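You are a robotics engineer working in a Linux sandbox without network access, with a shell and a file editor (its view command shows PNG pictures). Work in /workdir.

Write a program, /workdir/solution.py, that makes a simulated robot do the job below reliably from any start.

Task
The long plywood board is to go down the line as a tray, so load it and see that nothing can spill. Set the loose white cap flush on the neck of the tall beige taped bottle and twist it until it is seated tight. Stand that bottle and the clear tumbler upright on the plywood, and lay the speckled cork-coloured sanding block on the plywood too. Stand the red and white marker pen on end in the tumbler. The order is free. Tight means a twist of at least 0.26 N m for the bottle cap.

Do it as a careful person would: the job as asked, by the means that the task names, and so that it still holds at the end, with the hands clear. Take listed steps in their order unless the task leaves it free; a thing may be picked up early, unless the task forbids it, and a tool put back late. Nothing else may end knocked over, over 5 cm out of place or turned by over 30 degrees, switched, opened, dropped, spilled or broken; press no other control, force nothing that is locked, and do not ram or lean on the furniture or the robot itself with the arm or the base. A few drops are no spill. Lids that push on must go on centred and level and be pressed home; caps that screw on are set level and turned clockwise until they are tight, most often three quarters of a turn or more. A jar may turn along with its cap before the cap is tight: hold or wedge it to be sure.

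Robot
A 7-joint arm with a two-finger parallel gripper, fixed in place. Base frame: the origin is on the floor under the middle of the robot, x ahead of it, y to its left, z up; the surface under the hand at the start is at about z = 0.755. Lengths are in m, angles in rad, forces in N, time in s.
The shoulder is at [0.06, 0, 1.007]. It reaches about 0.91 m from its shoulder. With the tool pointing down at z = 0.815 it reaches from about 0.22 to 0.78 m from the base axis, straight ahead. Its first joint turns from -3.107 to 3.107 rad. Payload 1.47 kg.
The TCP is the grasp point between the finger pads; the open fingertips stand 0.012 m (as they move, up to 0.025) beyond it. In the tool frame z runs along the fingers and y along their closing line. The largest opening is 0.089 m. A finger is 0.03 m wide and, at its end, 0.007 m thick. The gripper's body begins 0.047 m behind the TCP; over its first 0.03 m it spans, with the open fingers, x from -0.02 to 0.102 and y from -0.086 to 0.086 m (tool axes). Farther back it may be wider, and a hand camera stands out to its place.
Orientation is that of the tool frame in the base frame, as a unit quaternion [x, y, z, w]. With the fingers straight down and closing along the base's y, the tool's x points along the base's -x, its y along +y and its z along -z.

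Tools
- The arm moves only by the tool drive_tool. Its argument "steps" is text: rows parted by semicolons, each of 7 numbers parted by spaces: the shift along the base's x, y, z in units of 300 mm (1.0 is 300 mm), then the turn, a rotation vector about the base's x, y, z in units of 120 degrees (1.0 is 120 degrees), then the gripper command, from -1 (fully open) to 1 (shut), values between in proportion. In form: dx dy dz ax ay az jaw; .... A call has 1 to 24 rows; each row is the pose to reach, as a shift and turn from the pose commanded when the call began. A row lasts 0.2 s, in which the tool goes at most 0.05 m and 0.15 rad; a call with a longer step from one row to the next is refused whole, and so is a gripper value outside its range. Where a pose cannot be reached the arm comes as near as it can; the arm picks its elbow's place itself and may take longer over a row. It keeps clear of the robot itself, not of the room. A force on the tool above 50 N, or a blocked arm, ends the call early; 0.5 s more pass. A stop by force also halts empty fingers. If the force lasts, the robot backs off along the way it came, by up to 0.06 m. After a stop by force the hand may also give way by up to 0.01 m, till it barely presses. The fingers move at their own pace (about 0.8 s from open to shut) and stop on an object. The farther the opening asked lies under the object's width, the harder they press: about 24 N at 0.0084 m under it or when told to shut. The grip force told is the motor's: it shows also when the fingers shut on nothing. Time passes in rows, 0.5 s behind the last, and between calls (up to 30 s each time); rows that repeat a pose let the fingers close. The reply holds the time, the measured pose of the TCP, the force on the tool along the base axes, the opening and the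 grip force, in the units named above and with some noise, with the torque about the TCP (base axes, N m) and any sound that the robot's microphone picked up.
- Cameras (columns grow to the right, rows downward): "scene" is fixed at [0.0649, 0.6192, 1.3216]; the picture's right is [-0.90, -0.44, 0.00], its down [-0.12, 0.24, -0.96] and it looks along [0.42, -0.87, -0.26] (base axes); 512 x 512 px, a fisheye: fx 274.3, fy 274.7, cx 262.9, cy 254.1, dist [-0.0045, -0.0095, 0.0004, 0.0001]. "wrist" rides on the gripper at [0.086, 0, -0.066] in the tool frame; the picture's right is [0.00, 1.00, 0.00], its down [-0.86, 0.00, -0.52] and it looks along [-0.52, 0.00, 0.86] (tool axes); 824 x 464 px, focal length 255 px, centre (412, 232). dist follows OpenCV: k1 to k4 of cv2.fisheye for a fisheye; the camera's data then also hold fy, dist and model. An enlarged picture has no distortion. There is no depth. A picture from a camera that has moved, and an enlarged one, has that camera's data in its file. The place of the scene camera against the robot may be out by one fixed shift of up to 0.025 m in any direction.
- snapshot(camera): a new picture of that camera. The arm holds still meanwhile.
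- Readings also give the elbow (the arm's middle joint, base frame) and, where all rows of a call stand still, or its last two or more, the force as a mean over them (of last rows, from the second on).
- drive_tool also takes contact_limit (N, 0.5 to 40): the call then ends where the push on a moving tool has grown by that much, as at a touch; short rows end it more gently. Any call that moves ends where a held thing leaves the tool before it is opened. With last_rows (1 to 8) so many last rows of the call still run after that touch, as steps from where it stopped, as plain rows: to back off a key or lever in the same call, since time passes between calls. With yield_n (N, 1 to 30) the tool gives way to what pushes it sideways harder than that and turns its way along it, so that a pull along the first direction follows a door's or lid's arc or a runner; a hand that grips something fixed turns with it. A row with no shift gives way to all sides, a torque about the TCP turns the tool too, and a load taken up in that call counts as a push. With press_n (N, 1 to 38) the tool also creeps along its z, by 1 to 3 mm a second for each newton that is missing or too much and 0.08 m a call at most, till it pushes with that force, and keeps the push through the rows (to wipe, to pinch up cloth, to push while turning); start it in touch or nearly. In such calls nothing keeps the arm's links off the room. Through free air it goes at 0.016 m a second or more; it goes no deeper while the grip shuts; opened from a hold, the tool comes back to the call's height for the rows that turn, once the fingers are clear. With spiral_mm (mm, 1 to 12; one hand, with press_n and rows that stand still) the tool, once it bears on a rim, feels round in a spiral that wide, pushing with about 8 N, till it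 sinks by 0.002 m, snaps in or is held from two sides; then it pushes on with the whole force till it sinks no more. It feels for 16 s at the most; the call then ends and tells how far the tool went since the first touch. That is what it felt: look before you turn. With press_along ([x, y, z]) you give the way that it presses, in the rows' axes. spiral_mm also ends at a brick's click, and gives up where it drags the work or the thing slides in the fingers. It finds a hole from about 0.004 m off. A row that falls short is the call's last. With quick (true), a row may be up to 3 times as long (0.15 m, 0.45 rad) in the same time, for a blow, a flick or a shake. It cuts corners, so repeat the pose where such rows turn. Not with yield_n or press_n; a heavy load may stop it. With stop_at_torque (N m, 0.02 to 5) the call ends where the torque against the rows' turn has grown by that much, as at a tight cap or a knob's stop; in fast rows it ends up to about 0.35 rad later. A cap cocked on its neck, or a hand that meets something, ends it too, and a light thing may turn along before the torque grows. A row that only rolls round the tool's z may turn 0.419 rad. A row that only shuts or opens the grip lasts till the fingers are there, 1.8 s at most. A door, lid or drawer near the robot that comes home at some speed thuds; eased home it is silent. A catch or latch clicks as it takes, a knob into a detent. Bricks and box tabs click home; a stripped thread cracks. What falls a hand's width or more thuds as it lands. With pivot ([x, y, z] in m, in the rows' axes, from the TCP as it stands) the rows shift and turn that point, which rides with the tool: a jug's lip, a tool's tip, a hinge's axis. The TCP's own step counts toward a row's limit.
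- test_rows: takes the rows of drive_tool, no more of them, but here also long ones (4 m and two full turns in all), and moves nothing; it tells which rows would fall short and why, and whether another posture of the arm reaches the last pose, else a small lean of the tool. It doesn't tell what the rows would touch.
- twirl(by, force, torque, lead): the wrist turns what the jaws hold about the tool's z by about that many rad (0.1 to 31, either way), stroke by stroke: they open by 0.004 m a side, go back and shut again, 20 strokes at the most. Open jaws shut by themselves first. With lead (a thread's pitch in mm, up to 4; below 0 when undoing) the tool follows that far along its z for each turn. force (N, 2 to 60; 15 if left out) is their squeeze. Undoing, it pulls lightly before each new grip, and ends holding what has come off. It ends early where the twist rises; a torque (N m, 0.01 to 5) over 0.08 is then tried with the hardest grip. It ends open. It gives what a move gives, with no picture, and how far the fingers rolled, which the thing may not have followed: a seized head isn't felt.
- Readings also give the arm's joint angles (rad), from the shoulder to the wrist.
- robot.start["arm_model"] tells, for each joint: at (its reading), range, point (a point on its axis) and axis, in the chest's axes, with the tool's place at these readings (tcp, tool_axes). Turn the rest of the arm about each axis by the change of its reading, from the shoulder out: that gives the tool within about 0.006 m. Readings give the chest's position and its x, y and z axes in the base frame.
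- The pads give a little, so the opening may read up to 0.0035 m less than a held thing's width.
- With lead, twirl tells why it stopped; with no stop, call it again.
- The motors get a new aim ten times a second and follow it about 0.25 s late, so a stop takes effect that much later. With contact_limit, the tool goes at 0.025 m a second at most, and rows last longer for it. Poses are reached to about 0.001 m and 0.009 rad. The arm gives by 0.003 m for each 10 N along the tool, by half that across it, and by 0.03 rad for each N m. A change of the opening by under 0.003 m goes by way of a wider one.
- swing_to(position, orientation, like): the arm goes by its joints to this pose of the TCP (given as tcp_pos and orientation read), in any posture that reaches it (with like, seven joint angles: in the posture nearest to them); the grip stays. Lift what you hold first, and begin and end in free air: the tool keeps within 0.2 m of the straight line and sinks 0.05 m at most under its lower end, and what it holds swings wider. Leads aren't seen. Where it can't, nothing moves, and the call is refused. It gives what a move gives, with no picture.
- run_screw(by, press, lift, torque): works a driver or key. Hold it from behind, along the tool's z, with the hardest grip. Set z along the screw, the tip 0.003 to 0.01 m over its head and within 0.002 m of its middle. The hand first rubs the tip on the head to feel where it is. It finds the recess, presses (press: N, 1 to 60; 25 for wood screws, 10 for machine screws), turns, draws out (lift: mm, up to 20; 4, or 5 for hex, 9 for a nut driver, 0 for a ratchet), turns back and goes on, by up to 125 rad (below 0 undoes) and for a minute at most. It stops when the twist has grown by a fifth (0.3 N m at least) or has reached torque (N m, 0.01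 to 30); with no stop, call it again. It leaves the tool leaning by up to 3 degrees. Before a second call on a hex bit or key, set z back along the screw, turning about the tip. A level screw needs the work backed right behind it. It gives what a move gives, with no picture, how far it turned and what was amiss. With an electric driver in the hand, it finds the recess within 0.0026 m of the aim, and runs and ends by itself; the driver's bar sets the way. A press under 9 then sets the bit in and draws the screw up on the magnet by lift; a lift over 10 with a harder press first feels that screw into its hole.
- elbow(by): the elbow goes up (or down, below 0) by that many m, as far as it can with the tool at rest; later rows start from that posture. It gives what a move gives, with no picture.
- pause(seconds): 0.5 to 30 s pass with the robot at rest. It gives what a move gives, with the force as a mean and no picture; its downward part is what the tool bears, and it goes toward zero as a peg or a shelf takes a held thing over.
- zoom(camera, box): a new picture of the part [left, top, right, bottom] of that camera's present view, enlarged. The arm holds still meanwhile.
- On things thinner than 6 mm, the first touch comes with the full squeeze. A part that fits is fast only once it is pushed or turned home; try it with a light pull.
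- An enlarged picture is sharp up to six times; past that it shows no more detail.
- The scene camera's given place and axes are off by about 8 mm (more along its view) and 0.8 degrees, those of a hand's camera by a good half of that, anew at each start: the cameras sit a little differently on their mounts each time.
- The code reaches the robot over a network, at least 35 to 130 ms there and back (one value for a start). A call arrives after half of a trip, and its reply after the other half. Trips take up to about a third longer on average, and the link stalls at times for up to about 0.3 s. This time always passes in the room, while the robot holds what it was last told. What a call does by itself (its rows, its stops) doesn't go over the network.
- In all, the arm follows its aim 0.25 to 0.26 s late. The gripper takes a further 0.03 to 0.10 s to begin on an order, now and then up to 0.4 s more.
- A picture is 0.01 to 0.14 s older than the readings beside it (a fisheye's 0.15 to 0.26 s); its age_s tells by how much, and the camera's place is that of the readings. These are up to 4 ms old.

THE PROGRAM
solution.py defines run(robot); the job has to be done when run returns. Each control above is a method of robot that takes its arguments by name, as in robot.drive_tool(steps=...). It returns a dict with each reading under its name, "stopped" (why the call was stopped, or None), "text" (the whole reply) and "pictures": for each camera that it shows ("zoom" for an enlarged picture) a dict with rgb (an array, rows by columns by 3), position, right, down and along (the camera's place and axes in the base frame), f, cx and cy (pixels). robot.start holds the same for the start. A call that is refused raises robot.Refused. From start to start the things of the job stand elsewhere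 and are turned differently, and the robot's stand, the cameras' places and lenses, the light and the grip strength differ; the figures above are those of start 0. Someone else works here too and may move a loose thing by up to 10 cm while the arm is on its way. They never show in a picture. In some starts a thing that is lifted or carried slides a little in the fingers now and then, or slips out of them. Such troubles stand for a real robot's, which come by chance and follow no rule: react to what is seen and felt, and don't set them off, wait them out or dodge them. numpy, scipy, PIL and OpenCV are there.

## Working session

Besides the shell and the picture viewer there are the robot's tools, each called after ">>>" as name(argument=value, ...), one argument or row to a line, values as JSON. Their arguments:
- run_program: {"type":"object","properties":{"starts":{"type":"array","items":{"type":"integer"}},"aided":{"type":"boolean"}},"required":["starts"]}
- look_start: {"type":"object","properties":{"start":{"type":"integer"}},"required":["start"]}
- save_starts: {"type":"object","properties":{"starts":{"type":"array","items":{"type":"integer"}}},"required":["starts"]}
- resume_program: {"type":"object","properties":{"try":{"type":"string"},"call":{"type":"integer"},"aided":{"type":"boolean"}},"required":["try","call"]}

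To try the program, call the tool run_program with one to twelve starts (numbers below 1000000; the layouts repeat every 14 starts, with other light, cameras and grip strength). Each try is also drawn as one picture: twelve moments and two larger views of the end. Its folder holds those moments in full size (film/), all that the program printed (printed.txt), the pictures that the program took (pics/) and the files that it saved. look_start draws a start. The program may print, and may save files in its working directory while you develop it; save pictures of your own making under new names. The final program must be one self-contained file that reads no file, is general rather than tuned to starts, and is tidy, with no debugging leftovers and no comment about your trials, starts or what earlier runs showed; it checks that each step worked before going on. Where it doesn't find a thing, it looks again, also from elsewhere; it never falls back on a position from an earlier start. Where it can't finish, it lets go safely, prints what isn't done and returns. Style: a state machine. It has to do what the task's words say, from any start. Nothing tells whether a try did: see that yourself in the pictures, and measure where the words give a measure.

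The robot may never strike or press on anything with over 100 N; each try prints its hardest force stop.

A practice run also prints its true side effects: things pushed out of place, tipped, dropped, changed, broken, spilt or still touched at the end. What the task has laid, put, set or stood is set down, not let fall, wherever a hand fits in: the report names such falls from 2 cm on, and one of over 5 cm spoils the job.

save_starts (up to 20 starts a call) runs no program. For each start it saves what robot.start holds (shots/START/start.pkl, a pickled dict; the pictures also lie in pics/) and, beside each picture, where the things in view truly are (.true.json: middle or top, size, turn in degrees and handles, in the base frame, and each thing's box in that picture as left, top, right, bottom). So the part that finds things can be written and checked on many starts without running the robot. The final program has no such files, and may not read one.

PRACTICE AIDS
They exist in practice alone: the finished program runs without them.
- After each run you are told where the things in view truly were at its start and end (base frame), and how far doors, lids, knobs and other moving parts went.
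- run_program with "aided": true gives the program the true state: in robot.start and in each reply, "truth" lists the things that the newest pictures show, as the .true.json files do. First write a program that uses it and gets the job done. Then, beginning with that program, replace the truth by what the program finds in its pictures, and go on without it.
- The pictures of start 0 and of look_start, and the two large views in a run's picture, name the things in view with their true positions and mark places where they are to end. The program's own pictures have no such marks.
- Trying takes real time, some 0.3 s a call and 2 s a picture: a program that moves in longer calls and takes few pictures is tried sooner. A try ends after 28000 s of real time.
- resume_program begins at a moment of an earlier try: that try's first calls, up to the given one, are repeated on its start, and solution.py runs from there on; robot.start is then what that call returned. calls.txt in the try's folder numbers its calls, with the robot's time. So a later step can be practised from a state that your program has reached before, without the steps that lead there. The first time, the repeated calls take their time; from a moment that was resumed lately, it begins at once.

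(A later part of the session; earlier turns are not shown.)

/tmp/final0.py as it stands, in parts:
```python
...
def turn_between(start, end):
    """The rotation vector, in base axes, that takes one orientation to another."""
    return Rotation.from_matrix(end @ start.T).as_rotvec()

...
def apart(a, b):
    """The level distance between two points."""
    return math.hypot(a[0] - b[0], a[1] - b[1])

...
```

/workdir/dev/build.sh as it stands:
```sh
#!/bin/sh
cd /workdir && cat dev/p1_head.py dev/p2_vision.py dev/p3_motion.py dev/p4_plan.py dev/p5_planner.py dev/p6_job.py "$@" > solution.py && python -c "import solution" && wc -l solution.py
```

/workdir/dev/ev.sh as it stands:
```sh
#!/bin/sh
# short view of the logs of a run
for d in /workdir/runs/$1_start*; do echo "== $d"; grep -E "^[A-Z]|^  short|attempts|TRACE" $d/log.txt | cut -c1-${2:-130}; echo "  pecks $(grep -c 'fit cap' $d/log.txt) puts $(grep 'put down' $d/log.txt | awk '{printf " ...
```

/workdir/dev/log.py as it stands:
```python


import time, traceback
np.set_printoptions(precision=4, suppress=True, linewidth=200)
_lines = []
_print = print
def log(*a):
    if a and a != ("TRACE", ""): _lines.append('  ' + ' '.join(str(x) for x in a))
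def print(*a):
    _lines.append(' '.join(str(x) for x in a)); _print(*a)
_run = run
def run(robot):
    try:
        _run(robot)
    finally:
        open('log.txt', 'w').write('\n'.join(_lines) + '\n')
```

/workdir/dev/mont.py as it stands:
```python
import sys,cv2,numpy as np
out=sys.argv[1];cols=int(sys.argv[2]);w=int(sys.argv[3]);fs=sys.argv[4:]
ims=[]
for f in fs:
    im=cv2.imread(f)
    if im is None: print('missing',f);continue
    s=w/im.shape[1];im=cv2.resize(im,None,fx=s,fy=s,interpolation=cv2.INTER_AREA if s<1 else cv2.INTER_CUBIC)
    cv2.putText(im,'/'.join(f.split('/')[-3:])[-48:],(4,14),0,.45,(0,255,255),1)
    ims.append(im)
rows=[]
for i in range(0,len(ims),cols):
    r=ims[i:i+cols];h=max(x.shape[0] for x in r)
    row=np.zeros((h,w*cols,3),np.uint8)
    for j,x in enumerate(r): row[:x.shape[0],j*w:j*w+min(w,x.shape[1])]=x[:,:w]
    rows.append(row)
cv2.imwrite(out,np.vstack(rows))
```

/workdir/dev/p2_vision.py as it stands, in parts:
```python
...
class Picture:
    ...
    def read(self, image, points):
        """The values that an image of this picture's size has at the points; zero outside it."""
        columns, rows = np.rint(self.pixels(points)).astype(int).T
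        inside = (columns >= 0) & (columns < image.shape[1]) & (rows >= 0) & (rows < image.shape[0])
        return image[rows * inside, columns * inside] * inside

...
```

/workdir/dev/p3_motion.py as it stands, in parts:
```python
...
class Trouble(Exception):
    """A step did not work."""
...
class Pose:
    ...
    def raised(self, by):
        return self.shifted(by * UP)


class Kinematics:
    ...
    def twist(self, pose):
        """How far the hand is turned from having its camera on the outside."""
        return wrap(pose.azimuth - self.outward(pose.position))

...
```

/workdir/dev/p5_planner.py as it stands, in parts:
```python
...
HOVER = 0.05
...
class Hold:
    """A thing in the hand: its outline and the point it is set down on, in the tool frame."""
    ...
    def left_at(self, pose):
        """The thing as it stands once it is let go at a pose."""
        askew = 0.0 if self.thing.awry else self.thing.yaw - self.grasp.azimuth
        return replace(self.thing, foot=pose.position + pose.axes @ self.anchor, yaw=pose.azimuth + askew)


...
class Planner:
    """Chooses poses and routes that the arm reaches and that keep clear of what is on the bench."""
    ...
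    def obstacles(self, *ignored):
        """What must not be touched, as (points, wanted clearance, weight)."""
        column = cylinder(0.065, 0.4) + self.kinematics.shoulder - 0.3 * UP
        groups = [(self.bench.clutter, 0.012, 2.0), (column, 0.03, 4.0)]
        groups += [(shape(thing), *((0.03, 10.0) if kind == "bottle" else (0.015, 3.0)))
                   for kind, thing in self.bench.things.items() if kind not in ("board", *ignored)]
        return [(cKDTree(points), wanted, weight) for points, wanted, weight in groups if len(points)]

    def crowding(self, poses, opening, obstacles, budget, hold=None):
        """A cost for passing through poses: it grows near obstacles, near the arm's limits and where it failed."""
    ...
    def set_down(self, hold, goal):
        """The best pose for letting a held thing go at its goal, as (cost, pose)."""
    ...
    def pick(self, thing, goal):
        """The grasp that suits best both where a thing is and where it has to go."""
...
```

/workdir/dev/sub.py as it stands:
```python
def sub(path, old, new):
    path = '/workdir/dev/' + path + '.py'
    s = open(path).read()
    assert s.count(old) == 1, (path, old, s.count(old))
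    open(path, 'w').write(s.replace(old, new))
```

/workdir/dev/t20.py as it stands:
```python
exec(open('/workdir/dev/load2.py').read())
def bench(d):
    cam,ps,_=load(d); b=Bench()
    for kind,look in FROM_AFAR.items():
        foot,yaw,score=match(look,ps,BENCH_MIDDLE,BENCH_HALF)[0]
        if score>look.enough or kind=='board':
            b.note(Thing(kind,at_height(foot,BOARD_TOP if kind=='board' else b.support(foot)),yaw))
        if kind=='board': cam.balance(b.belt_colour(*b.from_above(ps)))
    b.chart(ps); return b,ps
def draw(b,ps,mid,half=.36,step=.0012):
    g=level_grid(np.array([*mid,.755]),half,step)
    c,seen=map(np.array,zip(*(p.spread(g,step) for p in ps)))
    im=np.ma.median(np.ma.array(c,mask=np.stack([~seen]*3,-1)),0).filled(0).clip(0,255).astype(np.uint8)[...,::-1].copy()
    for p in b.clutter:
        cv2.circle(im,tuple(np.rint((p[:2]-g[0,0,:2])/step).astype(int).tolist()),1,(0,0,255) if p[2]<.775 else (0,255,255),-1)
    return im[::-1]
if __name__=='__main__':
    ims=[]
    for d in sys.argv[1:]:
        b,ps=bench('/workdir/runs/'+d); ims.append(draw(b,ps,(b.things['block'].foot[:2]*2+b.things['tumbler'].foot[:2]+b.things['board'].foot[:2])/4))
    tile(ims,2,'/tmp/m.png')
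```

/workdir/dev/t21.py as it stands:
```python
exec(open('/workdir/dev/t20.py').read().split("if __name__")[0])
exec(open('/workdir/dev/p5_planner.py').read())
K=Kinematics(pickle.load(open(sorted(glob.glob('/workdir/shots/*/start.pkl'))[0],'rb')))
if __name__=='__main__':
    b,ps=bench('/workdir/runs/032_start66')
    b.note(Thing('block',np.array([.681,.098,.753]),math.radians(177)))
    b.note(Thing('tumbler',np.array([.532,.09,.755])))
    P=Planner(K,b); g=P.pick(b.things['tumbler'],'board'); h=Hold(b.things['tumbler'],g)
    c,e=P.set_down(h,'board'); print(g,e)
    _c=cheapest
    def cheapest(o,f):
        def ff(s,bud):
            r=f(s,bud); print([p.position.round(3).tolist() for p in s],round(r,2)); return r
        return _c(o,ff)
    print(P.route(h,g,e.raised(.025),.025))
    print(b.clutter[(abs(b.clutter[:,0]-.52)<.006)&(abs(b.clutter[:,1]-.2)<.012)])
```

>>> run_program(
  starts=[69,70,71,72,73,74,75,76,77,78,79,80],
)

```text
start 69: the program ran to its end; ended at 468 s after 283 calls; force stops 0; side effects: none; picture: runs/033_start69/film.png
truly, at the start (base frame, m): taped bottle middle [0.468, 0.064, 0.881], turned -50.0 degrees; sanding block middle [0.189, 0.455, 0.77], turned 143.0 degrees; long plywood offcut middle [0.593, 0.469, 0.75], turned 54.0 degrees; tumbler middle [0.424, 0.24, 0.801], turned -23.0 degrees; marker pen middle [0.086, 0.578, 0.764], turned 147.0 degrees
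truly, at the end (base frame, m): taped bottle middle [0.683, 0.404, 0.879], turned -75.0 degrees; sanding block middle [0.503, 0.531, 0.768], turned 50.0 degrees; long plywood offcut middle [0.593, 0.469, 0.75], turned 54.0 degrees; tumbler middle [0.592, 0.467, 0.799], turned -15.0 degrees; marker pen middle [0.603, 0.473, 0.825], turned 38.0 degrees; bottle cap middle [0.683, 0.404, 1.002], turned -166.0 degrees
truly, parts that move: pliers handle turns from 0 (shut) to 30 (open) degrees: 0 at the start, 0 to 0 on the way, 0 at the end
The cap took a twist of 0.40 N m.

start 70: the program ran to its end; ended at 493 s after 303 calls; force stops 0; side effects: none; picture: runs/033_start70/film.png
truly, at the start (base frame, m): taped bottle middle [0.515, 0.113, 0.881], turned -154.0 degrees; sanding block middle [0.142, 0.501, 0.77], turned 143.0 degrees; long plywood offcut middle [0.619, 0.521, 0.75], turned -123.0 degrees; tumbler middle [0.281, 0.231, 0.801], turned 92.0 degrees; marker pen middle [0.063, 0.612, 0.764], turned 95.0 degrees; ink pad middle [0.224, 0.378, 0.763], turned 135.0 degrees; shoe hammer middle [0.019, 0.469, 0.767], turned 139.0 degrees
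truly, at the end (base frame, m): taped bottle middle [0.711, 0.462, 0.879], turned -173.0 degrees; sanding block middle [0.525, 0.581, 0.768], turned 51.0 degrees; long plywood offcut middle [0.619, 0.521, 0.75], turned -123.0 degrees; tumbler middle [0.617, 0.522, 0.799], turned -168.0 degrees; marker pen middle [0.627, 0.527, 0.824], turned 40.0 degrees; bottle cap middle [0.711, 0.462, 1.002], turned -165.0 degrees
truly, parts that move: pliers handle turns from 0 (shut) to 30 (open) degrees: 0 at the start, 0 to 0 on the way, 0 at the end
DELIVER: a move was stopped: stopped in row 12: the held thing left the tool; the commanded pose is now the measured one
The cap took a twist of 0.40 N m.

start 71: the simulator could not run this start; take another

start 72: the simulator could not run this start; take another

start 73: the simulator could not run this start; take another

start 74: the simulator could not run this start; take another

start 75: the program ran to its end; ended at 447 s after 277 calls; force stops 0; side effects: none; picture: runs/033_start75/film.png
truly, at the start (base frame, m): taped bottle middle [0.274, -0.277, 0.881], turned -68.0 degrees; sanding block middle [0.355, 0.21, 0.77], turned 98.0 degrees; long plywood offcut middle [0.754, -0.039, 0.75], turned -171.0 degrees; tumbler middle [0.359, -0.073, 0.801], turned -167.0 degrees; marker pen middle [0.37, 0.37, 0.764], turned 102.0 degrees
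truly, at the end (base frame, m): taped bottle middle [0.772, -0.147, 0.879], turned -77.0 degrees; sanding block middle [0.733, 0.071, 0.768], turned 6.0 degrees; long plywood offcut middle [0.754, -0.039, 0.75], turned -171.0 degrees; tumbler middle [0.754, -0.037, 0.799], turned -157.0 degrees; marker pen middle [0.765, -0.04, 0.825], turned -5.0 degrees; bottle cap middle [0.772, -0.147, 1.001], turned 159.0 degrees
truly, parts that move: pliers handle turns from 0 (shut) to 30 (open) degrees: 0 at the start, 0 to 0 on the way, 0 at the end
The cap took a twist of 0.40 N m.

start 76: the simulator could not run this start; take another

start 77: the program ran to its end; ended at 487 s after 287 calls; force stops 0; side effects: none; picture: runs/033_start77/film.png
truly, at the start (base frame, m): taped bottle middle [0.309, -0.316, 0.881], turned -2.0 degrees; sanding block middle [0.355, 0.146, 0.77], turned 98.0 degrees; long plywood offcut middle [0.765, 0.061, 0.75], turned -13.0 degrees; tumbler middle [0.244, -0.119, 0.801], turned -6.0 degrees; marker pen middle [0.379, 0.299, 0.764], turned -126.0 degrees; bottle cap middle [0.3, -0.254, 0.763], turned 90.0 degrees
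truly, at the end (base frame, m): taped bottle middle [0.738, -0.045, 0.879], turned -15.0 degrees; sanding block middle [0.791, 0.169, 0.768], turned 170.0 degrees; long plywood offcut middle [0.765, 0.061, 0.75], turned -13.0 degrees; tumbler middle [0.764, 0.064, 0.799], turned 166.0 degrees; marker pen middle [0.776, 0.069, 0.825], turned -170.0 degrees; bottle cap middle [0.738, -0.045, 1.002], turned 138.0 degrees
truly, parts that move: pliers handle turns from 0 (shut) to 30 (open) degrees: 0 at the start, 0 to 0 on the way, 0 at the end
The cap took a twist of 0.38 N m.

start 78: the program ran to its end; ended at 462 s after 279 calls; force stops 0; side effects: none; picture: runs/033_start78/film.png
truly, at the start (base frame, m): taped bottle middle [0.521, 0.145, 0.881], turned -129.0 degrees; sanding block middle [0.171, 0.472, 0.77], turned 143.0 degrees; long plywood offcut middle [0.474, 0.714, 0.75], turned 71.0 degrees; tumbler middle [0.293, 0.18, 0.801], turned -20.0 degrees; marker pen middle [0.069, 0.596, 0.764], turned 147.0 degrees
truly, at the end (base frame, m): taped bottle middle [0.58, 0.677, 0.879], turned -145.0 degrees; sanding block middle [0.371, 0.75, 0.768], turned 67.0 degrees; long plywood offcut middle [0.474, 0.714, 0.75], turned 71.0 degrees; tumbler middle [0.472, 0.71, 0.799], turned 106.0 degrees; marker pen middle [0.48, 0.719, 0.825], turned 55.0 degrees; bottle cap middle [0.58, 0.677, 1.002], turned -152.0 degrees
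truly, parts that move: pliers handle turns from 0 (shut) to 30 (open) degrees: 0 at the start, 0 to 0 on the way, 0 at the end
The cap took a twist of 0.44 N m.

start 79: the program ran to its end; ended at 470 s after 297 calls; force stops 0; side effects: none; picture: runs/033_start79/film.png
truly, at the start (base frame, m): taped bottle middle [0.516, 0.112, 0.881], turned -45.0 degrees; sanding block middle [0.235, 0.479, 0.77], turned 143.0 degrees; long plywood offcut middle [0.493, 0.552, 0.75], turned -115.0 degrees; tumbler middle [0.368, 0.203, 0.801], turned 1.0 degrees; marker pen middle [0.132, 0.603, 0.764], turned 147.0 degrees
truly, at the end (base frame, m): taped bottle middle [0.589, 0.507, 0.879], turned -71.0 degrees; sanding block middle [0.392, 0.595, 0.768], turned 62.0 degrees; long plywood offcut middle [0.493, 0.552, 0.75], turned -115.0 degrees; tumbler middle [0.487, 0.543, 0.799], turned 19.0 degrees; marker pen middle [0.496, 0.55, 0.824], turned 45.0 degrees; bottle cap middle [0.589, 0.507, 1.002], turned -160.0 degrees; ink pad middle [0.316, 0.356, 0.763], turned 135.0 degrees
truly, parts that move: pliers handle turns from 0 (shut) to 30 (open) degrees: 0 at the start, 0 to 0 on the way, 0 at the end
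PICK: the block has been moved
The cap took a twist of 0.39 N m.

start 80: the simulator could not run this start; take another
```

```bash
cd /workdir; df -h /workdir /tmp | cat; du -sh runs; free -m; ls runs | grep 033; ls runs/033_start71 2>/dev/null; ps aux --sort=-%mem | head -5 | cut -c1-150; dev/ev.sh 033 70 | grep -E "==|pecks|TRACE"
```

```text
Filesystem      Size  Used Avail Use% Mounted on
/dev/vda        252G  3.5G   78G   5% /
/dev/vda        252G  3.5G   78G   5% /
2.1G	runs
               total        used        free      shared  buff/cache   available
Mem:            3987         366        3333          13         520        3620
Swap:              0           0           0
033_start69
033_start70
033_start71
033_start72
033_start73
033_start74
033_start75
033_start76
033_start77
033_start78
033_start79
033_start80
pics
printed.txt
solution.py
USER       PID %CPU %MEM    VSZ   RSS TTY      STAT START   TIME COMMAND
root         1  0.4  0.2  62632 11528 ?        S<Ll Dec21   0:43 /process_api --firecracker-init --addr 0.0.0.0:2024 --max-ws-buffer-size 32768 --bloc
agent      823  0.0  0.1   5872  4912 ?        Ss   Dec21   0:00 bash /dev/fd/3
agent     4108  0.0  0.1   7112  4224 ?        R    00:51   0:00 ps aux --sort=-%mem
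== /workdir/runs/033_start69
  pecks 5 puts 0.2 0.0 -2.7 0.0 0.2  twists 0.37] 0.4] 
== /workdir/runs/033_start70
  pecks 3 puts 0.2 0.1 -1.9 0.4 0.0  twists 0.4] 
== /workdir/runs/033_start71
  pecks  puts  twists 
== /workdir/runs/033_start72
  pecks  puts  twists 
== /workdir/runs/033_start73
  pecks  puts  twists 
== /workdir/runs/033_start74
  pecks  puts  twists 
== /workdir/runs/033_start75
  pecks 1 puts -0.2 0.5 -1.3 0.3 0.1  twists 0.32] 0.4] 
== /workdir/runs/033_start76
  pecks  puts  twists 
== /workdir/runs/033_start77
  pecks 5 puts 3.4 1.4 3.4 0.8 0.2  twists 0.26] 0.38] 0.35] 
== /workdir/runs/033_start78
  pecks 2 puts 0.2 -0.1 -3.1 0.4 0.0  twists 0.32] 0.44] 
== /workdir/runs/033_start79
  pecks 1 puts 24.0 -0.1 -2.0 0.3 0.2  twists 0.32] 0.39] 
== /workdir/runs/033_start80
  pecks  puts  twists grep: /workdir/runs/033_start71/log.txt: No such file or directory
grep: /workdir/runs/033_start71/log.txt: No such file or directory
grep: /workdir/runs/033_start71/log.txt: No such file or directory
grep: /workdir/runs/033_start71/log.txt: No such file or directory
grep: /workdir/runs/033_start72/log.txt: No such file or directory
grep: /workdir/runs/033_start72/log.txt: No such file or directory
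grep: /workdir/runs/033_start72/log.txt: No such file or directory
grep: /workdir/runs/033_start72/log.txt: No such file or directory
grep: /workdir/runs/033_start73/log.txt: No such file or directory
grep: /workdir/runs/033_start73/log.txt: No such file or directory
grep: /workdir/runs/033_start73/log.txt: No such file or directory
grep: /workdir/runs/033_start73/log.txt: No such file or directory
grep: /workdir/runs/033_start74/log.txt: No such file or directory
grep: /workdir/runs/033_start74/log.txt: No such file or directory
grep: /workdir/runs/033_start74/log.txt: No such file or directory
grep: /workdir/runs/033_start74/log.txt: No such file or directory
grep: /workdir/runs/033_start76/log.txt: No such file or directory
grep: /workdir/runs/033_start76/log.txt: No such file or directory
grep: /workdir/runs/033_start76/log.txt: No such file or directory
grep: /workdir/runs/033_start76/log.txt: No such file or directory
grep: /workdir/runs/033_start80/log.txt: No such file or directory
grep: /workdir/runs/033_start80/log.txt: No such file or directory
grep: /workdir/runs/033_start80/log.txt: No such file or directory
grep: /workdir/runs/033_start80/log.txt: No such file or directory
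```

```bash
cd /workdir; for s in 71 72 73 74 76 80; do echo "$s: $(ls runs/033_start$s/pics | wc -l) files, last $(ls runs/033_start$s/pics | tail -1) $(stat -c %y runs/033_start$s/pics/$(ls runs/033_start$s/pics | tail -1) | cut -c12-19) | $(cat runs/033_start$s/printed.txt | tr '\n' ' ' | cut -c1-300)"; done; for s in 69 70 75 77 78 79; do echo "$s $(stat -c %y runs/033_start$s/pics/000_wrist.png runs/033_start$s/log.txt | cut -c12-19 | tr '\n' ' ')"; done; grep -E "grasp block|put down|spot block" runs/033_start79/log.txt | head
```

```text
71: 96 files, last 296_zoom.png 00:00:00 | DELIVER: the bottle slipped out of the fingers DELIVER: the cap did not go onto the neck 
72: 110 files, last 344_zoom.png 00:00:00 | The cap took a twist of 0.37 N m. 
73: 124 files, last 354_zoom.png 00:00:00 | DELIVER: a move was stopped: stopped in row 11: the held thing left the tool; the commanded pose is now the measured one DELIVER: a move was stopped: stopped in row 12: the held thing left the tool; the commanded pose is now the measured one 
74: 130 files, last 382_zoom.png 00:00:00 | The cap took a twist of 0.38 N m. 
76: 132 files, last 325_zoom.png 00:00:00 | PICK: the marker is no longer in sight PICK: the marker is no longer in sight PICK: the marker is no longer in sight PICK: the marker is no longer in sight 
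80: 120 files, last 367_zoom.png 00:00:00 | The cap took a twist of 0.33 N m. 
69 00:00:00 00:49:17 
70 00:00:00 00:49:55 
75 00:00:00 00:50:33 
77 00:00:00 00:49:52 
78 00:00:00 00:50:39 
79 00:00:00 00:50:25 
  spot block [0.2338 0.4803 0.755 ] yaw 143 score 0.98 off 1.2 0.012
  spot block [0.211  0.4592 0.755 ] yaw 145 score 0.61 off 31.0 0.012
  spot block [0.1832 0.4767 0.755 ] yaw 146 score 0.96 off 50.7 0.12
  spot block [0.1833 0.4768 0.755 ] yaw 146 score 0.96 off 0.1 0.012
  spot block [0.1821 0.4764 0.755 ] yaw 146 score 0.98 off 1.3 0.012
  spot block [0.181  0.4767 0.755 ] yaw 146 score 0.94 off 1.2 0.012
  grasp block [73. 15.] 0.062 27.6 [1.124, 0.328, 0.091, 2.231, 0.44, 0.564, -1.712]
  put down True 24.0 [-0.3  0.1  0.8] 0.062
  spot block [0.3899 0.593  0.753 ] yaw 63 score 0.85 off 6.4 0.012
  put down True -0.1 [-0.8 -0.5 -1.2] 0.0789
```

```bash
cd /workdir; ls runs/033_start76/pics/*.png | xargs -n1 basename | tr '\n' ' '; python dev/mont.py /tmp/m.png 5 320 $(ls runs/033_start76/pics/*_zoom.png | sed -n '14,43p')
```

```text
000_scene.png 000_wrist.png 003_wrist.png 007_wrist.png 010_wrist.png 014_wrist.png 018_wrist.png 021_wrist.png 025_wrist.png 029_wrist.png 032_wrist.png 036_zoom.png 040_zoom.png 047_zoom.png 056_zoom.png 067_zoom.png 070_zoom.png 073_zoom.png 077_zoom.png 080_zoom.png 086_zoom.png 090_zoom.png 098_zoom.png 109_zoom.png 111_zoom.png 114_zoom.png 118_zoom.png 124_zoom.png 126_zoom.png 128_zoom.png 136_zoom.png 140_zoom.png 146_zoom.png 148_zoom.png 150_zoom.png 158_zoom.png 162_zoom.png 168_zoom.png 170_zoom.png 172_zoom.png 180_zoom.png 183_zoom.png 189_zoom.png 191_zoom.png 193_zoom.png 201_zoom.png 204_zoom.png 210_zoom.png 219_zoom.png 232_zoom.png 235_zoom.png 238_zoom.png 244_zoom.png 247_zoom.png 261_zoom.png 264_zoom.png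 267_zoom.png 273_zoom.png 276_zoom.png 286_zoom.png 296_zoom.png 299_zoom.png 305_zoom.png 308_zoom.png 320_zoom.png 325_zoom.png 
```

View /tmp/m.png

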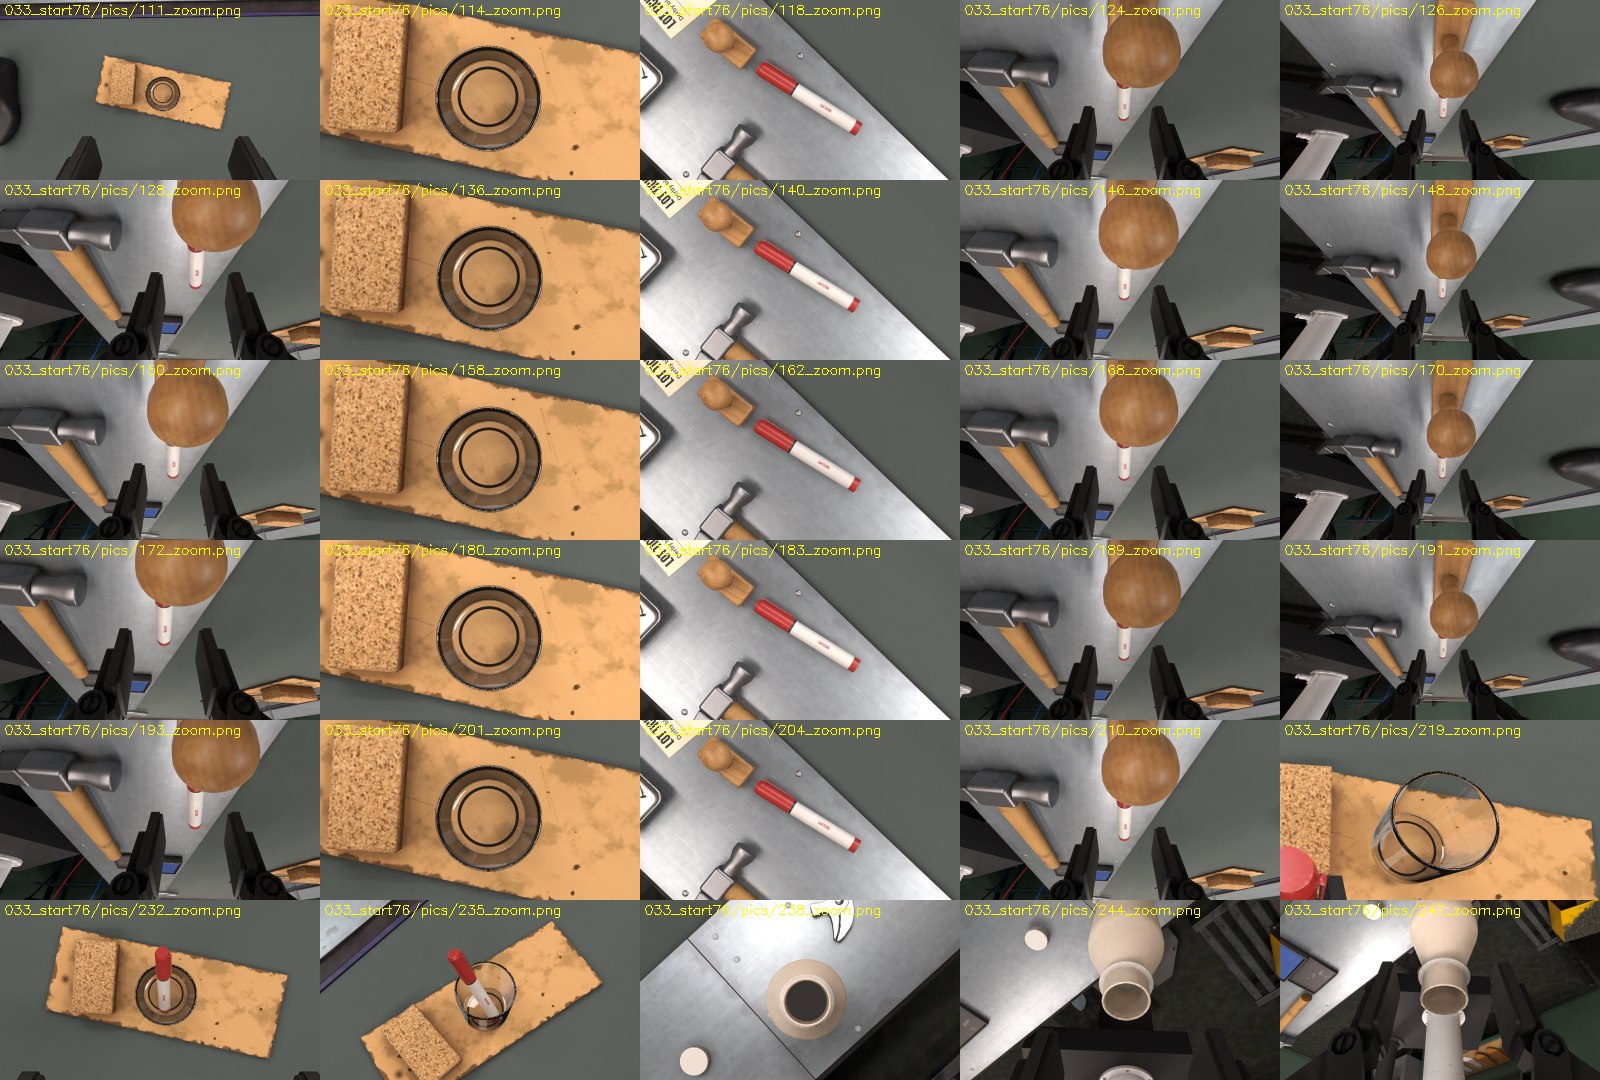

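```bash
cd /workdir; python - <<'EOF'
import glob,re
for d in sorted(glob.glob('runs/02[569]*')+glob.glob('runs/03[123]*')):
    try: L=open(d+'/log.txt').read().split('\n')
    except: continue
    out=[]
    for i,l in enumerate(L):
        if 'spot marker' in l:
            m=re.search(r'score (\S+) off (\S+) (\S+)',l); out.append(f'{m[1][1:]}/{float(m[2]):.0f}'+('A' if m[3]=='0.12' else ''))
        if 'grasp marker' in l: out.append('G'+re.search(r'\[(.*?)\]',l)[1].replace('.','').strip().replace('  ',' ').replace(' ',','))
        if l.startswith('PICK: the marker'): out.append('X')
    print(int(d.split('start')[1])%14,*out)
EOF
```

```text
5 .89/4 .78/3 G48,-10
6 .89/4 .80/2 G55,-10
9 .88/3 .33/11 .55/32A .55/2 X .58/22 .87/25A .89/0 .89/0 .74/3 G71,-20
10 .88/3 .81/2 G-125,-20
11
12 .88/1 .81/2 G50,-10
13 .88/4 .78/2 G56,-10
0 .87/2 .80/2 G5,-10
1 .87/4 .78/2 G59,-10
2 .88/4 .81/2 G-111,-20
11
3 .88/2 .80/2 G61,-10
4 .87/3 .80/2 G58,-10
5 .87/4 .80/2 G48,-10 .33/29 .88/69A .90/0 .90/0 .80/1 G48,-10
6 .88/3 .80/2 G55,-10
7 .88/2 .85/1 G10,-10
8 .88/3 .34/23 .58/38A .58/4 X .47/18 .87/95A .87/0 .88/1 .74/4 G60,-20
9 .88/3 .76/2 G60,-10
11 .87/2 .33/10 .48/35A .50/0 X .48/10 .87/82A .89/0 .90/1 .75/3 G44,-20
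10 .87/4 .81/2 G-125,-20
11 .87/2 .77/2 G43,-10
12 .87/2 .80/2 G51,-10
13 .87/5 .60/4 G56,-20
0 .86/2 .81/2 G5,-10
1 .87/3 .75/3 G59,-10
2 .88/5 .81/1 G-111,-20
3 .88/3 .80/2 G61,-10
4 .88/2 .80/2 G57,-10 .37/28 .88/73A .89/0 .89/0 .80/3 G22,-20
5 .87/4 .76/2 G48,-10
6 .88/4 .81/2 G55,-10 .17/22 .90/92A .91/0 .90/0 .85/1 G170,-20
7 .88/3 .86/2 G9,-10
8 .88/2 .33/26 .73/73A .75/0 X .88/3 .81/2 G-110,-20
9 .87/3 .78/3 G61,-10
10 .88/2 .81/2 G-125,-20
11 .88/2 .79/2 G43,-10
12 .88/3 .80/2 G50,-10
13 .88/4 .79/3 G56,-10
0 .86/3 .80/2 G5,-10
5 .87/4 .74/2 G49,-10
7 .88/3 .85/2 G10,-10
8 .88/3 .78/2 G54,-10
9 .88/3 .74/3 G60,-10
```

```bash
cd /workdir; cat > /tmp/ed6.py <<'EOF'
import sys; sys.path.insert(0, 'dev')
from sub import sub
P = 'p6_job'
sub('p2_vision', '0.08, 2 * math.pi, 0.0008, 0.5)', '0.08, 2 * math.pi, 0.0008, 0.62)')
sub(P, '''        """Come down around a thing and shut the fingers. From down there, only round things can be told."""
''', '''        """Come down around a thing, look again if it is round, and shut the fingers. A failed grasp is remembered."""
        self.planner.failed.append(grasp)
''')
sub(P, '''            self.planner.failed.append(grasp)
            raise Trouble(f"the hand''', '''            raise Trouble(f"the hand''')
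sub(P, '''            raise Trouble(f"the fingers did not close on the {kind}")
''', '''            raise Trouble(f"the fingers did not close on the {kind}")
        self.planner.failed.pop()
''')
EOF
python /tmp/ed6.py; dev/build.sh dev/log.py; rm -rf runs/00* runs/01[4-9]* runs/02[0-4]*; du -sh runs
cat > dev/t24.py <<'EOF'
exec(open('/workdir/dev/t21.py').read().split("\nif __name__")[0])
for d in ['033_start76','031_start55','032_start64','032_start63','031_start53','031_start56']:
    b,ps=bench('/workdir/runs/'+d); P=Planner(K,b)
    for kind in ('block','tumbler'):
        g=P.pick(b.things[kind],'board'); h=Hold(b.things[kind],g); b.things[kind]=h.left_at(P.set_down(h,'board')[1])
    out=[]
    for i in range(5):
        g=P.pick(b.things['marker'],'tumbler'); c=P.crowding([g,g.raised(HOVER)],.042,P.obstacles('marker'),99) 
        f=P.failed; P.failed=[]; c0=P.crowding([g,g.raised(HOVER)],.042,P.obstacles('marker'),99); P.failed=f+[g]
        out.append('tw%.0f t%.0f s%.0f c%.2f |'%(math.degrees(K.twist(g)),math.degrees(g.tilt),1000*apart(g.position,b.things['marker'].foot),c0))
    print(d,*out)
EOF
OMP_NUM_THREADS=1 python dev/t24.py | grep -v True
```

```text
1561 solution.py
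2.0G	runs
033_start76 tw52 t-10 s44 c0.00 | tw-120 t-20 s48 c0.00 | tw53 t-10 s32 c0.00 | tw-122 t-10 s32 c0.00 | tw52 t-10 s44 c0.00 |
031_start55 tw54 t-10 s44 c0.00 | tw-119 t-20 s48 c0.00 | tw55 t-10 s32 c0.00 | tw-120 t-10 s32 c0.00 | tw54 t-10 s44 c0.00 |
032_start64 tw52 t-10 s44 c0.04 | tw-120 t-20 s48 c0.00 | tw53 t-10 s32 c0.02 | tw-122 t-10 s32 c0.00 | tw52 t-10 s44 c0.04 |
032_start63 tw11 t-10 s32 c0.19 | tw-167 t-10 s44 c0.09 | tw11 t-10 s32 c0.19 | tw-167 t-10 s44 c0.09 | tw11 t-10 s44 c3.32 |
031_start53 tw43 t-10 s44 c0.05 | tw44 t-10 s32 c0.00 | tw-129 t-20 s48 c0.00 | tw-131 t-10 s32 c0.00 | tw43 t-10 s44 c0.05 |
031_start56 tw5 t-10 s32 c0.08 | tw5 t-10 s44 c0.99 | tw5 t-10 s32 c0.08 | tw5 t-10 s44 c0.99 | tw5 t-10 s32 c0.08 |
```

```bash
cd /workdir; cat > /tmp/ed7.py <<'EOF'
import sys; sys.path.insert(0, 'dev')
from sub import sub
P = 'p5_planner'
sub(P, 'self.failed = []', 'self.failed = collections.deque(maxlen=2)')
sub(P, '''        cost = sum(1 + (np.linalg.norm(turn_between(poses[0].axes, failed.axes)) < 0.3) for failed in self.failed
                   if apart(poses[0].position, failed.position) < 0.012
                   and abs(math.sin(poses[0].azimuth - failed.azimuth)) < 0.3)
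''', '''        cost = sum(0.8 for failed in self.failed if apart(poses[0].position, failed.position) < 0.015
                   and np.linalg.norm(turn_between(poses[0].axes, failed.axes)) < 0.3)
''')
EOF
python /tmp/ed7.py; dev/build.sh dev/log.py; sed -i 's/P.failed=f+\[g\]/P.failed=f; f.append(g)/' dev/t24.py; OMP_NUM_THREADS=1 python dev/t24.py | grep -v True
```

```text
1560 solution.py
033_start76 tw52 t-10 s44 c0.00 | tw-120 t-20 s48 c0.00 | tw-122 t-10 s32 c0.00 | tw52 t-10 s44 c0.00 | tw-120 t-20 s48 c0.00 |
031_start55 tw54 t-10 s44 c0.00 | tw-119 t-20 s48 c0.00 | tw-120 t-10 s32 c0.00 | tw54 t-10 s44 c0.00 | tw-119 t-20 s48 c0.00 |
032_start64 tw52 t-10 s44 c0.04 | tw-120 t-20 s48 c0.00 | tw-122 t-10 s32 c0.00 | tw52 t-10 s44 c0.04 | tw-120 t-20 s48 c0.00 |
032_start63 tw11 t-10 s32 c0.19 | tw-167 t-10 s44 c0.09 | tw11 t-10 s32 c0.19 | tw11 t-10 s32 c0.19 | tw-167 t-10 s44 c0.09 |
031_start53 tw43 t-10 s44 c0.05 | tw-129 t-20 s48 c0.00 | tw-131 t-10 s32 c0.00 | tw43 t-10 s44 c0.05 | tw-129 t-20 s48 c0.00 |
031_start56 tw5 t-10 s32 c0.08 | tw5 t-10 s32 c0.08 | tw5 t-10 s32 c0.08 | tw5 t-10 s32 c0.08 | tw5 t-10 s32 c0.08 |
```

>>> run_program(
  starts=[76,81,82,83,84,85,86,87],
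)

```text
start 76: the program ran to its end; ended at 470 s after 276 calls; force stops 0; side effects: none; picture: runs/034_start76/film.png
truly, at the start (base frame, m): taped bottle middle [0.499, 0.023, 0.881], turned -126.0 degrees; sanding block middle [0.174, 0.47, 0.77], turned 143.0 degrees; long plywood offcut middle [0.622, 0.556, 0.75], turned -148.0 degrees; tumbler middle [0.379, 0.072, 0.801], turned -149.0 degrees; marker pen middle [0.071, 0.593, 0.764], turned 147.0 degrees
truly, at the end (base frame, m): taped bottle middle [0.68, 0.466, 0.879], turned -147.0 degrees; sanding block middle [0.564, 0.649, 0.768], turned 29.0 degrees; long plywood offcut middle [0.622, 0.556, 0.75], turned -148.0 degrees; tumbler middle [0.621, 0.555, 0.799], turned -25.0 degrees; marker pen middle [0.629, 0.564, 0.825], turned 50.0 degrees; bottle cap middle [0.68, 0.466, 1.002], turned -168.0 degrees
truly, parts that move: pliers handle turns from 0 (shut) to 30 (open) degrees: 0 at the start, 0 to 0 on the way, 0 at the end
The cap took a twist of 0.39 N m.

start 81: the program ran to its end; ended at 1482 s after 782 calls; force stops 0; side effects: none; picture: runs/034_start81/film.png
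truly, at the start (base frame, m): taped bottle middle [0.374, -0.237, 0.881], turned 138.0 degrees; sanding block middle [0.387, 0.221, 0.77], turned -82.0 degrees; long plywood offcut middle [0.746, 0.097, 0.75], turned 179.0 degrees; tumbler middle [0.228, -0.069, 0.801], turned 5.0 degrees; marker pen middle [0.397, 0.377, 0.764], turned 94.0 degrees
truly, at the end (base frame, m): taped bottle middle [0.743, -0.011, 0.879], turned 114.0 degrees; sanding block middle [0.746, 0.209, 0.768], turned -175.0 degrees; long plywood offcut middle [0.746, 0.097, 0.75], turned 179.0 degrees; tumbler middle [0.735, 0.1, 0.799], turned 171.0 degrees; marker pen middle [0.78, 0.105, 0.824], turned 1.0 degrees; bottle cap middle [0.743, -0.011, 1.002], turned 165.0 degrees
truly, parts that move: pliers handle turns from 0 (shut) to 30 (open) degrees: 0 at the start, 0 to 0 on the way, 0 at the end
DELIVER: a move was stopped: stopped in row 2: the held thing left the tool; the commanded pose is now the measured one
CHECK: the marker is not where it belongs
PICK: the marker is not to be found
PICK: the marker is not to be found
PICK: the marker is not to be found
PICK: the marker is not to be found
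PICK: the marker is not to be found
PICK: the marker is not to be found
DELIVER: the bottle slipped out of the fingers
The cap took a twist of 0.43 N m.
Not done: stand the marker in the tumbler.

start 82: the program ran to its end; ended at 549 s after 322 calls; force stops 0; side effects: none; picture: runs/034_start82/film.png
truly, at the start (base frame, m): taped bottle middle [0.324, -0.368, 0.881], turned -29.0 degrees; sanding block middle [0.355, 0.183, 0.77], turned 98.0 degrees; long plywood offcut middle [0.741, 0.022, 0.75], turned 163.0 degrees; tumbler middle [0.223, -0.128, 0.801], turned -169.0 degrees; marker pen middle [0.37, 0.343, 0.764], turned 102.0 degrees
truly, at the end (base frame, m): taped bottle middle [0.71, -0.082, 0.879], turned -43.0 degrees; sanding block middle [0.774, 0.127, 0.768], turned 167.0 degrees; long plywood offcut middle [0.741, 0.022, 0.75], turned 163.0 degrees; tumbler middle [0.74, 0.024, 0.799], turned 8.0 degrees; marker pen middle [0.752, 0.023, 0.825], turned 0.0 degrees; bottle cap middle [0.71, -0.082, 1.002], turned 157.0 degrees
truly, parts that move: pliers handle turns from 0 (shut) to 30 (open) degrees: 0 at the start, 0 to 0 on the way, 0 at the end
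The cap took a twist of 0.40 N m.

start 83: the program ran to its end; ended at 451 s after 276 calls; force stops 0; side effects: none; picture: runs/034_start83/film.png
truly, at the start (base frame, m): taped bottle middle [0.468, 0.064, 0.881], turned -50.0 degrees; sanding block middle [0.189, 0.455, 0.77], turned 143.0 degrees; long plywood offcut middle [0.593, 0.469, 0.75], turned 54.0 degrees; tumbler middle [0.424, 0.24, 0.801], turned -23.0 degrees; marker pen middle [0.086, 0.578, 0.764], turned 147.0 degrees; bottle cap middle [0.433, 0.133, 0.763], turned 135.0 degrees
truly, at the end (base frame, m): taped bottle middle [0.682, 0.405, 0.879], turned -83.0 degrees; sanding block middle [0.505, 0.533, 0.768], turned 50.0 degrees; long plywood offcut middle [0.593, 0.469, 0.75], turned 54.0 degrees; tumbler middle [0.595, 0.467, 0.799], turned -15.0 degrees; marker pen middle [0.611, 0.479, 0.83], turned 38.0 degrees; bottle cap middle [0.682, 0.405, 1.002], turned -171.0 degrees
truly, parts that move: pliers handle turns from 0 (shut) to 30 (open) degrees: 0 at the start, 0 to 0 on the way, 0 at the end
The cap took a twist of 0.37 N m.

start 84: the program ran to its end; ended at 601 s after 341 calls; force stops 0; side effects: none; picture: runs/034_start84/film.png
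truly, at the start (base frame, m): taped bottle middle [0.515, 0.113, 0.881], turned -154.0 degrees; sanding block middle [0.142, 0.501, 0.77], turned 143.0 degrees; long plywood offcut middle [0.619, 0.521, 0.75], turned -123.0 degrees; tumbler middle [0.281, 0.231, 0.801], turned 92.0 degrees; marker pen middle [0.063, 0.612, 0.764], turned 95.0 degrees; ink pad middle [0.224, 0.378, 0.763], turned 135.0 degrees
truly, at the end (base frame, m): taped bottle middle [0.711, 0.462, 0.879], turned 172.0 degrees; sanding block middle [0.526, 0.581, 0.768], turned 52.0 degrees; long plywood offcut middle [0.619, 0.521, 0.75], turned -123.0 degrees; tumbler middle [0.617, 0.52, 0.799], turned -180.0 degrees; marker pen middle [0.625, 0.53, 0.825], turned 47.0 degrees; bottle cap middle [0.711, 0.462, 1.002], turned -178.0 degrees
truly, parts that move: pliers handle turns from 0 (shut) to 30 (open) degrees: 0 at the start, 0 to 0 on the way, 0 at the end
The cap took a twist of 0.35 N m.

start 85: the program ran to its end; ended at 533 s after 318 calls; force stops 0; side effects: none; picture: runs/034_start85/film.png
truly, at the start (base frame, m): taped bottle middle [0.525, 0.03, 0.881], turned -51.0 degrees; sanding block middle [0.219, 0.495, 0.77], turned 143.0 degrees; long plywood offcut middle [0.431, 0.529, 0.75], turned -128.0 degrees; tumbler middle [0.407, 0.244, 0.801], turned 130.0 degrees; marker pen middle [0.117, 0.619, 0.764], turned 147.0 degrees
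truly, at the end (base frame, m): taped bottle middle [0.518, 0.462, 0.879], turned -68.0 degrees; sanding block middle [0.345, 0.596, 0.768], turned 53.0 degrees; long plywood offcut middle [0.431, 0.529, 0.75], turned -128.0 degrees; tumbler middle [0.433, 0.53, 0.799], turned 151.0 degrees; marker pen middle [0.442, 0.538, 0.824], turned 48.0 degrees; bottle cap middle [0.518, 0.462, 1.002], turned -167.0 degrees; ink pad middle [0.301, 0.371, 0.763], turned 135.0 degrees
truly, parts that move: pliers handle turns from 0 (shut) to 30 (open) degrees: 0 at the start, 0 to 0 on the way, 0 at the end
DELIVER: a move was stopped: stopped in row 18: the held thing left the tool; the commanded pose is now the measured one
The cap took a twist of 0.38 N m.

start 86: the program ran to its end; ended at 686 s after 387 calls; force stops 0; side effects: none; picture: runs/034_start86/film.png
truly, at the start (base frame, m): taped bottle middle [0.549, 0.277, 0.881], turned -88.0 degrees; sanding block middle [0.255, 0.558, 0.77], turned 139.0 degrees; long plywood offcut middle [0.578, 0.619, 0.75], turned -117.0 degrees; tumbler middle [0.371, 0.283, 0.801], turned -141.0 degrees; marker pen middle [0.153, 0.653, 0.764], turned 147.0 degrees
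truly, at the end (base frame, m): taped bottle middle [0.676, 0.574, 0.879], turned -151.0 degrees; sanding block middle [0.479, 0.667, 0.768], turned 58.0 degrees; long plywood offcut middle [0.578, 0.619, 0.75], turned -117.0 degrees; tumbler middle [0.577, 0.617, 0.799], turned -84.0 degrees; marker pen middle [0.589, 0.63, 0.828], turned -137.0 degrees; bottle cap middle [0.676, 0.574, 1.002], turned 174.0 degrees
truly, parts that move: pliers handle turns from 0 (shut) to 30 (open) degrees: 0 at the start, 0 to 0 on the way, 0 at the end
PICK: the marker has been moved
DELIVER: a move was stopped: stopped in row 9: the held thing left the tool; the commanded pose is now the measured one
The cap took a twist of 0.36 N m.

start 87: the program ran to its end; ended at 507 s after 296 calls; force stops 0; side effects: none; picture: runs/034_start87/film.png
truly, at the start (base frame, m): taped bottle middle [0.374, -0.358, 0.881], turned 32.0 degrees; sanding block middle [0.48, 0.138, 0.77], turned 89.0 degrees; long plywood offcut middle [0.832, 0.008, 0.75], turned -165.0 degrees; tumbler middle [0.427, -0.158, 0.801], turned -47.0 degrees; marker pen middle [0.47, 0.311, 0.764], turned 102.0 degrees; bottle cap middle [0.4, -0.249, 0.763], turned 90.0 degrees; ink pad middle [0.425, 0.006, 0.763], turned 90.0 degrees
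truly, at the end (base frame, m): taped bottle middle [0.862, -0.096, 0.879], turned 52.0 degrees; sanding block middle [0.803, 0.116, 0.768], turned 9.0 degrees; long plywood offcut middle [0.832, 0.008, 0.75], turned -165.0 degrees; tumbler middle [0.832, 0.009, 0.799], turned 34.0 degrees; marker pen middle [0.852, 0.01, 0.83], turned 3.0 degrees; bottle cap middle [0.862, -0.096, 1.002], turned -166.0 degrees
truly, parts that move: pliers handle turns from 0 (shut) to 30 (open) degrees: 0 at the start, 0 to 0 on the way, 0 at the end
The cap took a twist of 0.36 N m.
```

```bash
cd /workdir; grep -nE "grasp|route|stop|DELIVER|CHECK|put down|spot (tumbler|marker)|  marker" runs/034_start81/log.txt | cut -c1-220 | head -42; dev/ev.sh 034 70 | grep -E "==|pecks|TRACE"
```

```text
4:  grasp block [64. 15.] 0.0622 27.3 [0.538, 0.089, -0.002, 2.581, 0.606, 0.443, -1.724]
5:  route [([0.386, 0.218, 0.808], 1.1), ([0.743, 0.208, 0.808], -0.2), ([0.743, 0.208, 0.806], -0.2)]
8:  route [([0.743, 0.208, 0.806], -0.2)]
10:  put down True -0.1 [-0.5 -1.   0.8] 0.0622
16:  spot tumbler [ 0.2269 -0.0681  0.755 ] yaw 0 score 0.86 off 0.7 0.012
17:  spot tumbler [ 0.2277 -0.0688  0.755 ] yaw 0 score 0.87 off 1.0 0.012
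18:  spot tumbler [ 0.2295 -0.0689  0.755 ] yaw 0 score 0.83 off 1.9 0.012
19:  grasp tumbler [-138.   43.] 0.079 27.8 [-0.155, -0.136, 0.11, 2.681, -0.265, 1.314, 2.902]
20:  route [([0.227, -0.068, 0.859], -2.4), ([0.239, -0.106, 0.859], -2.3), ([0.746, 0.099, 0.859], 0.0), ([0.746, 0.099, 0.857], 0.0)]
23:  route [([0.746, 0.099, 0.857], 0.0)]
25:  put down True 1.8 [ 0.1  0.  -2.8] 0.0787
26:  spot tumbler [0.7441 0.1005 0.753 ] yaw 0 score 0.93 off 1.7 0.012
28:  spot tumbler [0.7443 0.1004 0.753 ] yaw 0 score 0.94 off 0.2 0.012
29:  spot marker [0.3945 0.3771 0.755 ] yaw 94 score 0.89 off 2.1 0.012
30:  spot marker [0.3945 0.3748 0.755 ] yaw 94 score 0.78 off 2.3 0.012
31:  grasp marker [ 42. -10.] 0.02 27.8 [0.946, 0.546, -0.007, 1.827, -0.14, 0.908, -0.607]
32:  route [([0.391, 0.418, 0.808], 0.7), ([0.633, 0.205, 0.978], -0.2), ([0.633, 0.205, 0.978], -0.2)]
33:  stop: stopped in row 2: the held thing left the tool; the commanded pose is now the measured one
34:DELIVER: a move was stopped: stopped in row 2: the held thing left the tool; the commanded pose is now the measured one
35:  spot tumbler [0.7442 0.1004 0.753 ] yaw 0 score 0.94 off 0.1 0.012
36:  spot marker [0.3779 0.2861 0.755 ] yaw -6 score 0.33 off 29.1 0.012
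37:  spot marker [0.3871 0.3774 0.755 ] yaw 93 score 0.89 off 71.7 0.12
38:  spot marker [0.3871 0.3775 0.755 ] yaw 93 score 0.91 off 0.1 0.012
39:  spot marker [0.3868 0.3776 0.755 ] yaw 93 score 0.91 off 0.2 0.012
40:  spot marker [0.3866 0.3753 0.755 ] yaw 93 score 0.80 off 2.3 0.012
41:  grasp marker [ 40. -10.] 0.0176 27.9 [0.953, 0.536, -0.002, 1.845, -0.136, 0.902, -0.574]
42:  route [([0.383, 0.418, 0.809], 0.7), ([0.634, 0.205, 0.978], -0.2), ([0.634, 0.205, 0.978], -0.2)]
44:  spot tumbler [0.7432 0.1012 0.753 ] yaw 0 score 0.82 off 1.3 0.012
45:  route [([0.634, 0.206, 0.978], -0.2), ([0.75, 0.101, 0.978], -0.0), ([0.75, 0.101, 0.978], -0.0)]
47:  put down True 5.7 [ 0.2 -0.3  1.6] 0.0176
48:  marker 299 0
49:  marker 297 0
50:  marker 295 0
51:CHECK: the marker is not where it belongs
52:  spot tumbler [0.7343 0.1003 0.753 ] yaw 0 score 0.90 off 8.9 0.012
53:  spot marker [0.2734 0.4414 0.755 ] yaw -6 score 0.33 off 29.1 0.012
54:  spot marker [0.247 0.451 0.755] yaw 29 score 0.33 off 48.3 0.12
55:  spot marker [0.2264 0.4326 0.755 ] yaw 186 score 0.33 off 27.6 0.012
56:  spot marker [0.2993 0.4639 0.755 ] yaw 34 score 0.33 off 5.6 0.012
57:  spot marker [0.3582 0.5616 0.755 ] yaw 281 score 0.33 off 118.5 0.12
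58:  spot marker [0.357  0.5456 0.755 ] yaw -6 score 0.33 off 16.0 0.012
59:  spot marker [0.3643 0.3844 0.755 ] yaw 36 score 0.33 off 23.1 0.012
== /workdir/runs/034_start76
  pecks 1 puts -0.0 0.2 -3.5 0.2 0.2  twists 0.29] 0.39] 
== /workdir/runs/034_start81
  pecks 9 puts -0.1 1.8 5.7 0.1 0.1  twists 0.27] 0.29] 0.43] 
== /workdir/runs/034_start82
  pecks 1 puts -0.1 -0.0 0.2 0.1 0.1  twists 0.36] 0.0] 0.3] 0.25] 0.4] 
== /workdir/runs/034_start83
  pecks 1 puts -0.1 0.0 -3.5 0.0 0.1  twists 0.29] 0.37] 0.32] 
== /workdir/runs/034_start84
  pecks 1 puts 0.4 0.1 -2.3 0.5 0.3  twists 0.27] 0.13] 0.35] 0.26] 0.26] 0.24] 0.32] 
== /workdir/runs/034_start85
  pecks 1 puts -0.1 0.2 -2.6 0.3 0.3  twists 0.25] 0.31] 0.3] 0.38] 0.34] 
== /workdir/runs/034_start86
  pecks 1 puts -0.1 1.2 1.2 0.0 0.3  twists 0.27] 0.22] 0.28] 0.21] 0.24] 0.27] 0.34] 0.23] 0.36] 
== /workdir/runs/034_start87
  pecks 1 puts 0.2 -0.0 -1.4 0.1 -0.1  twists 0.35] 0.28] 0.36] 
```

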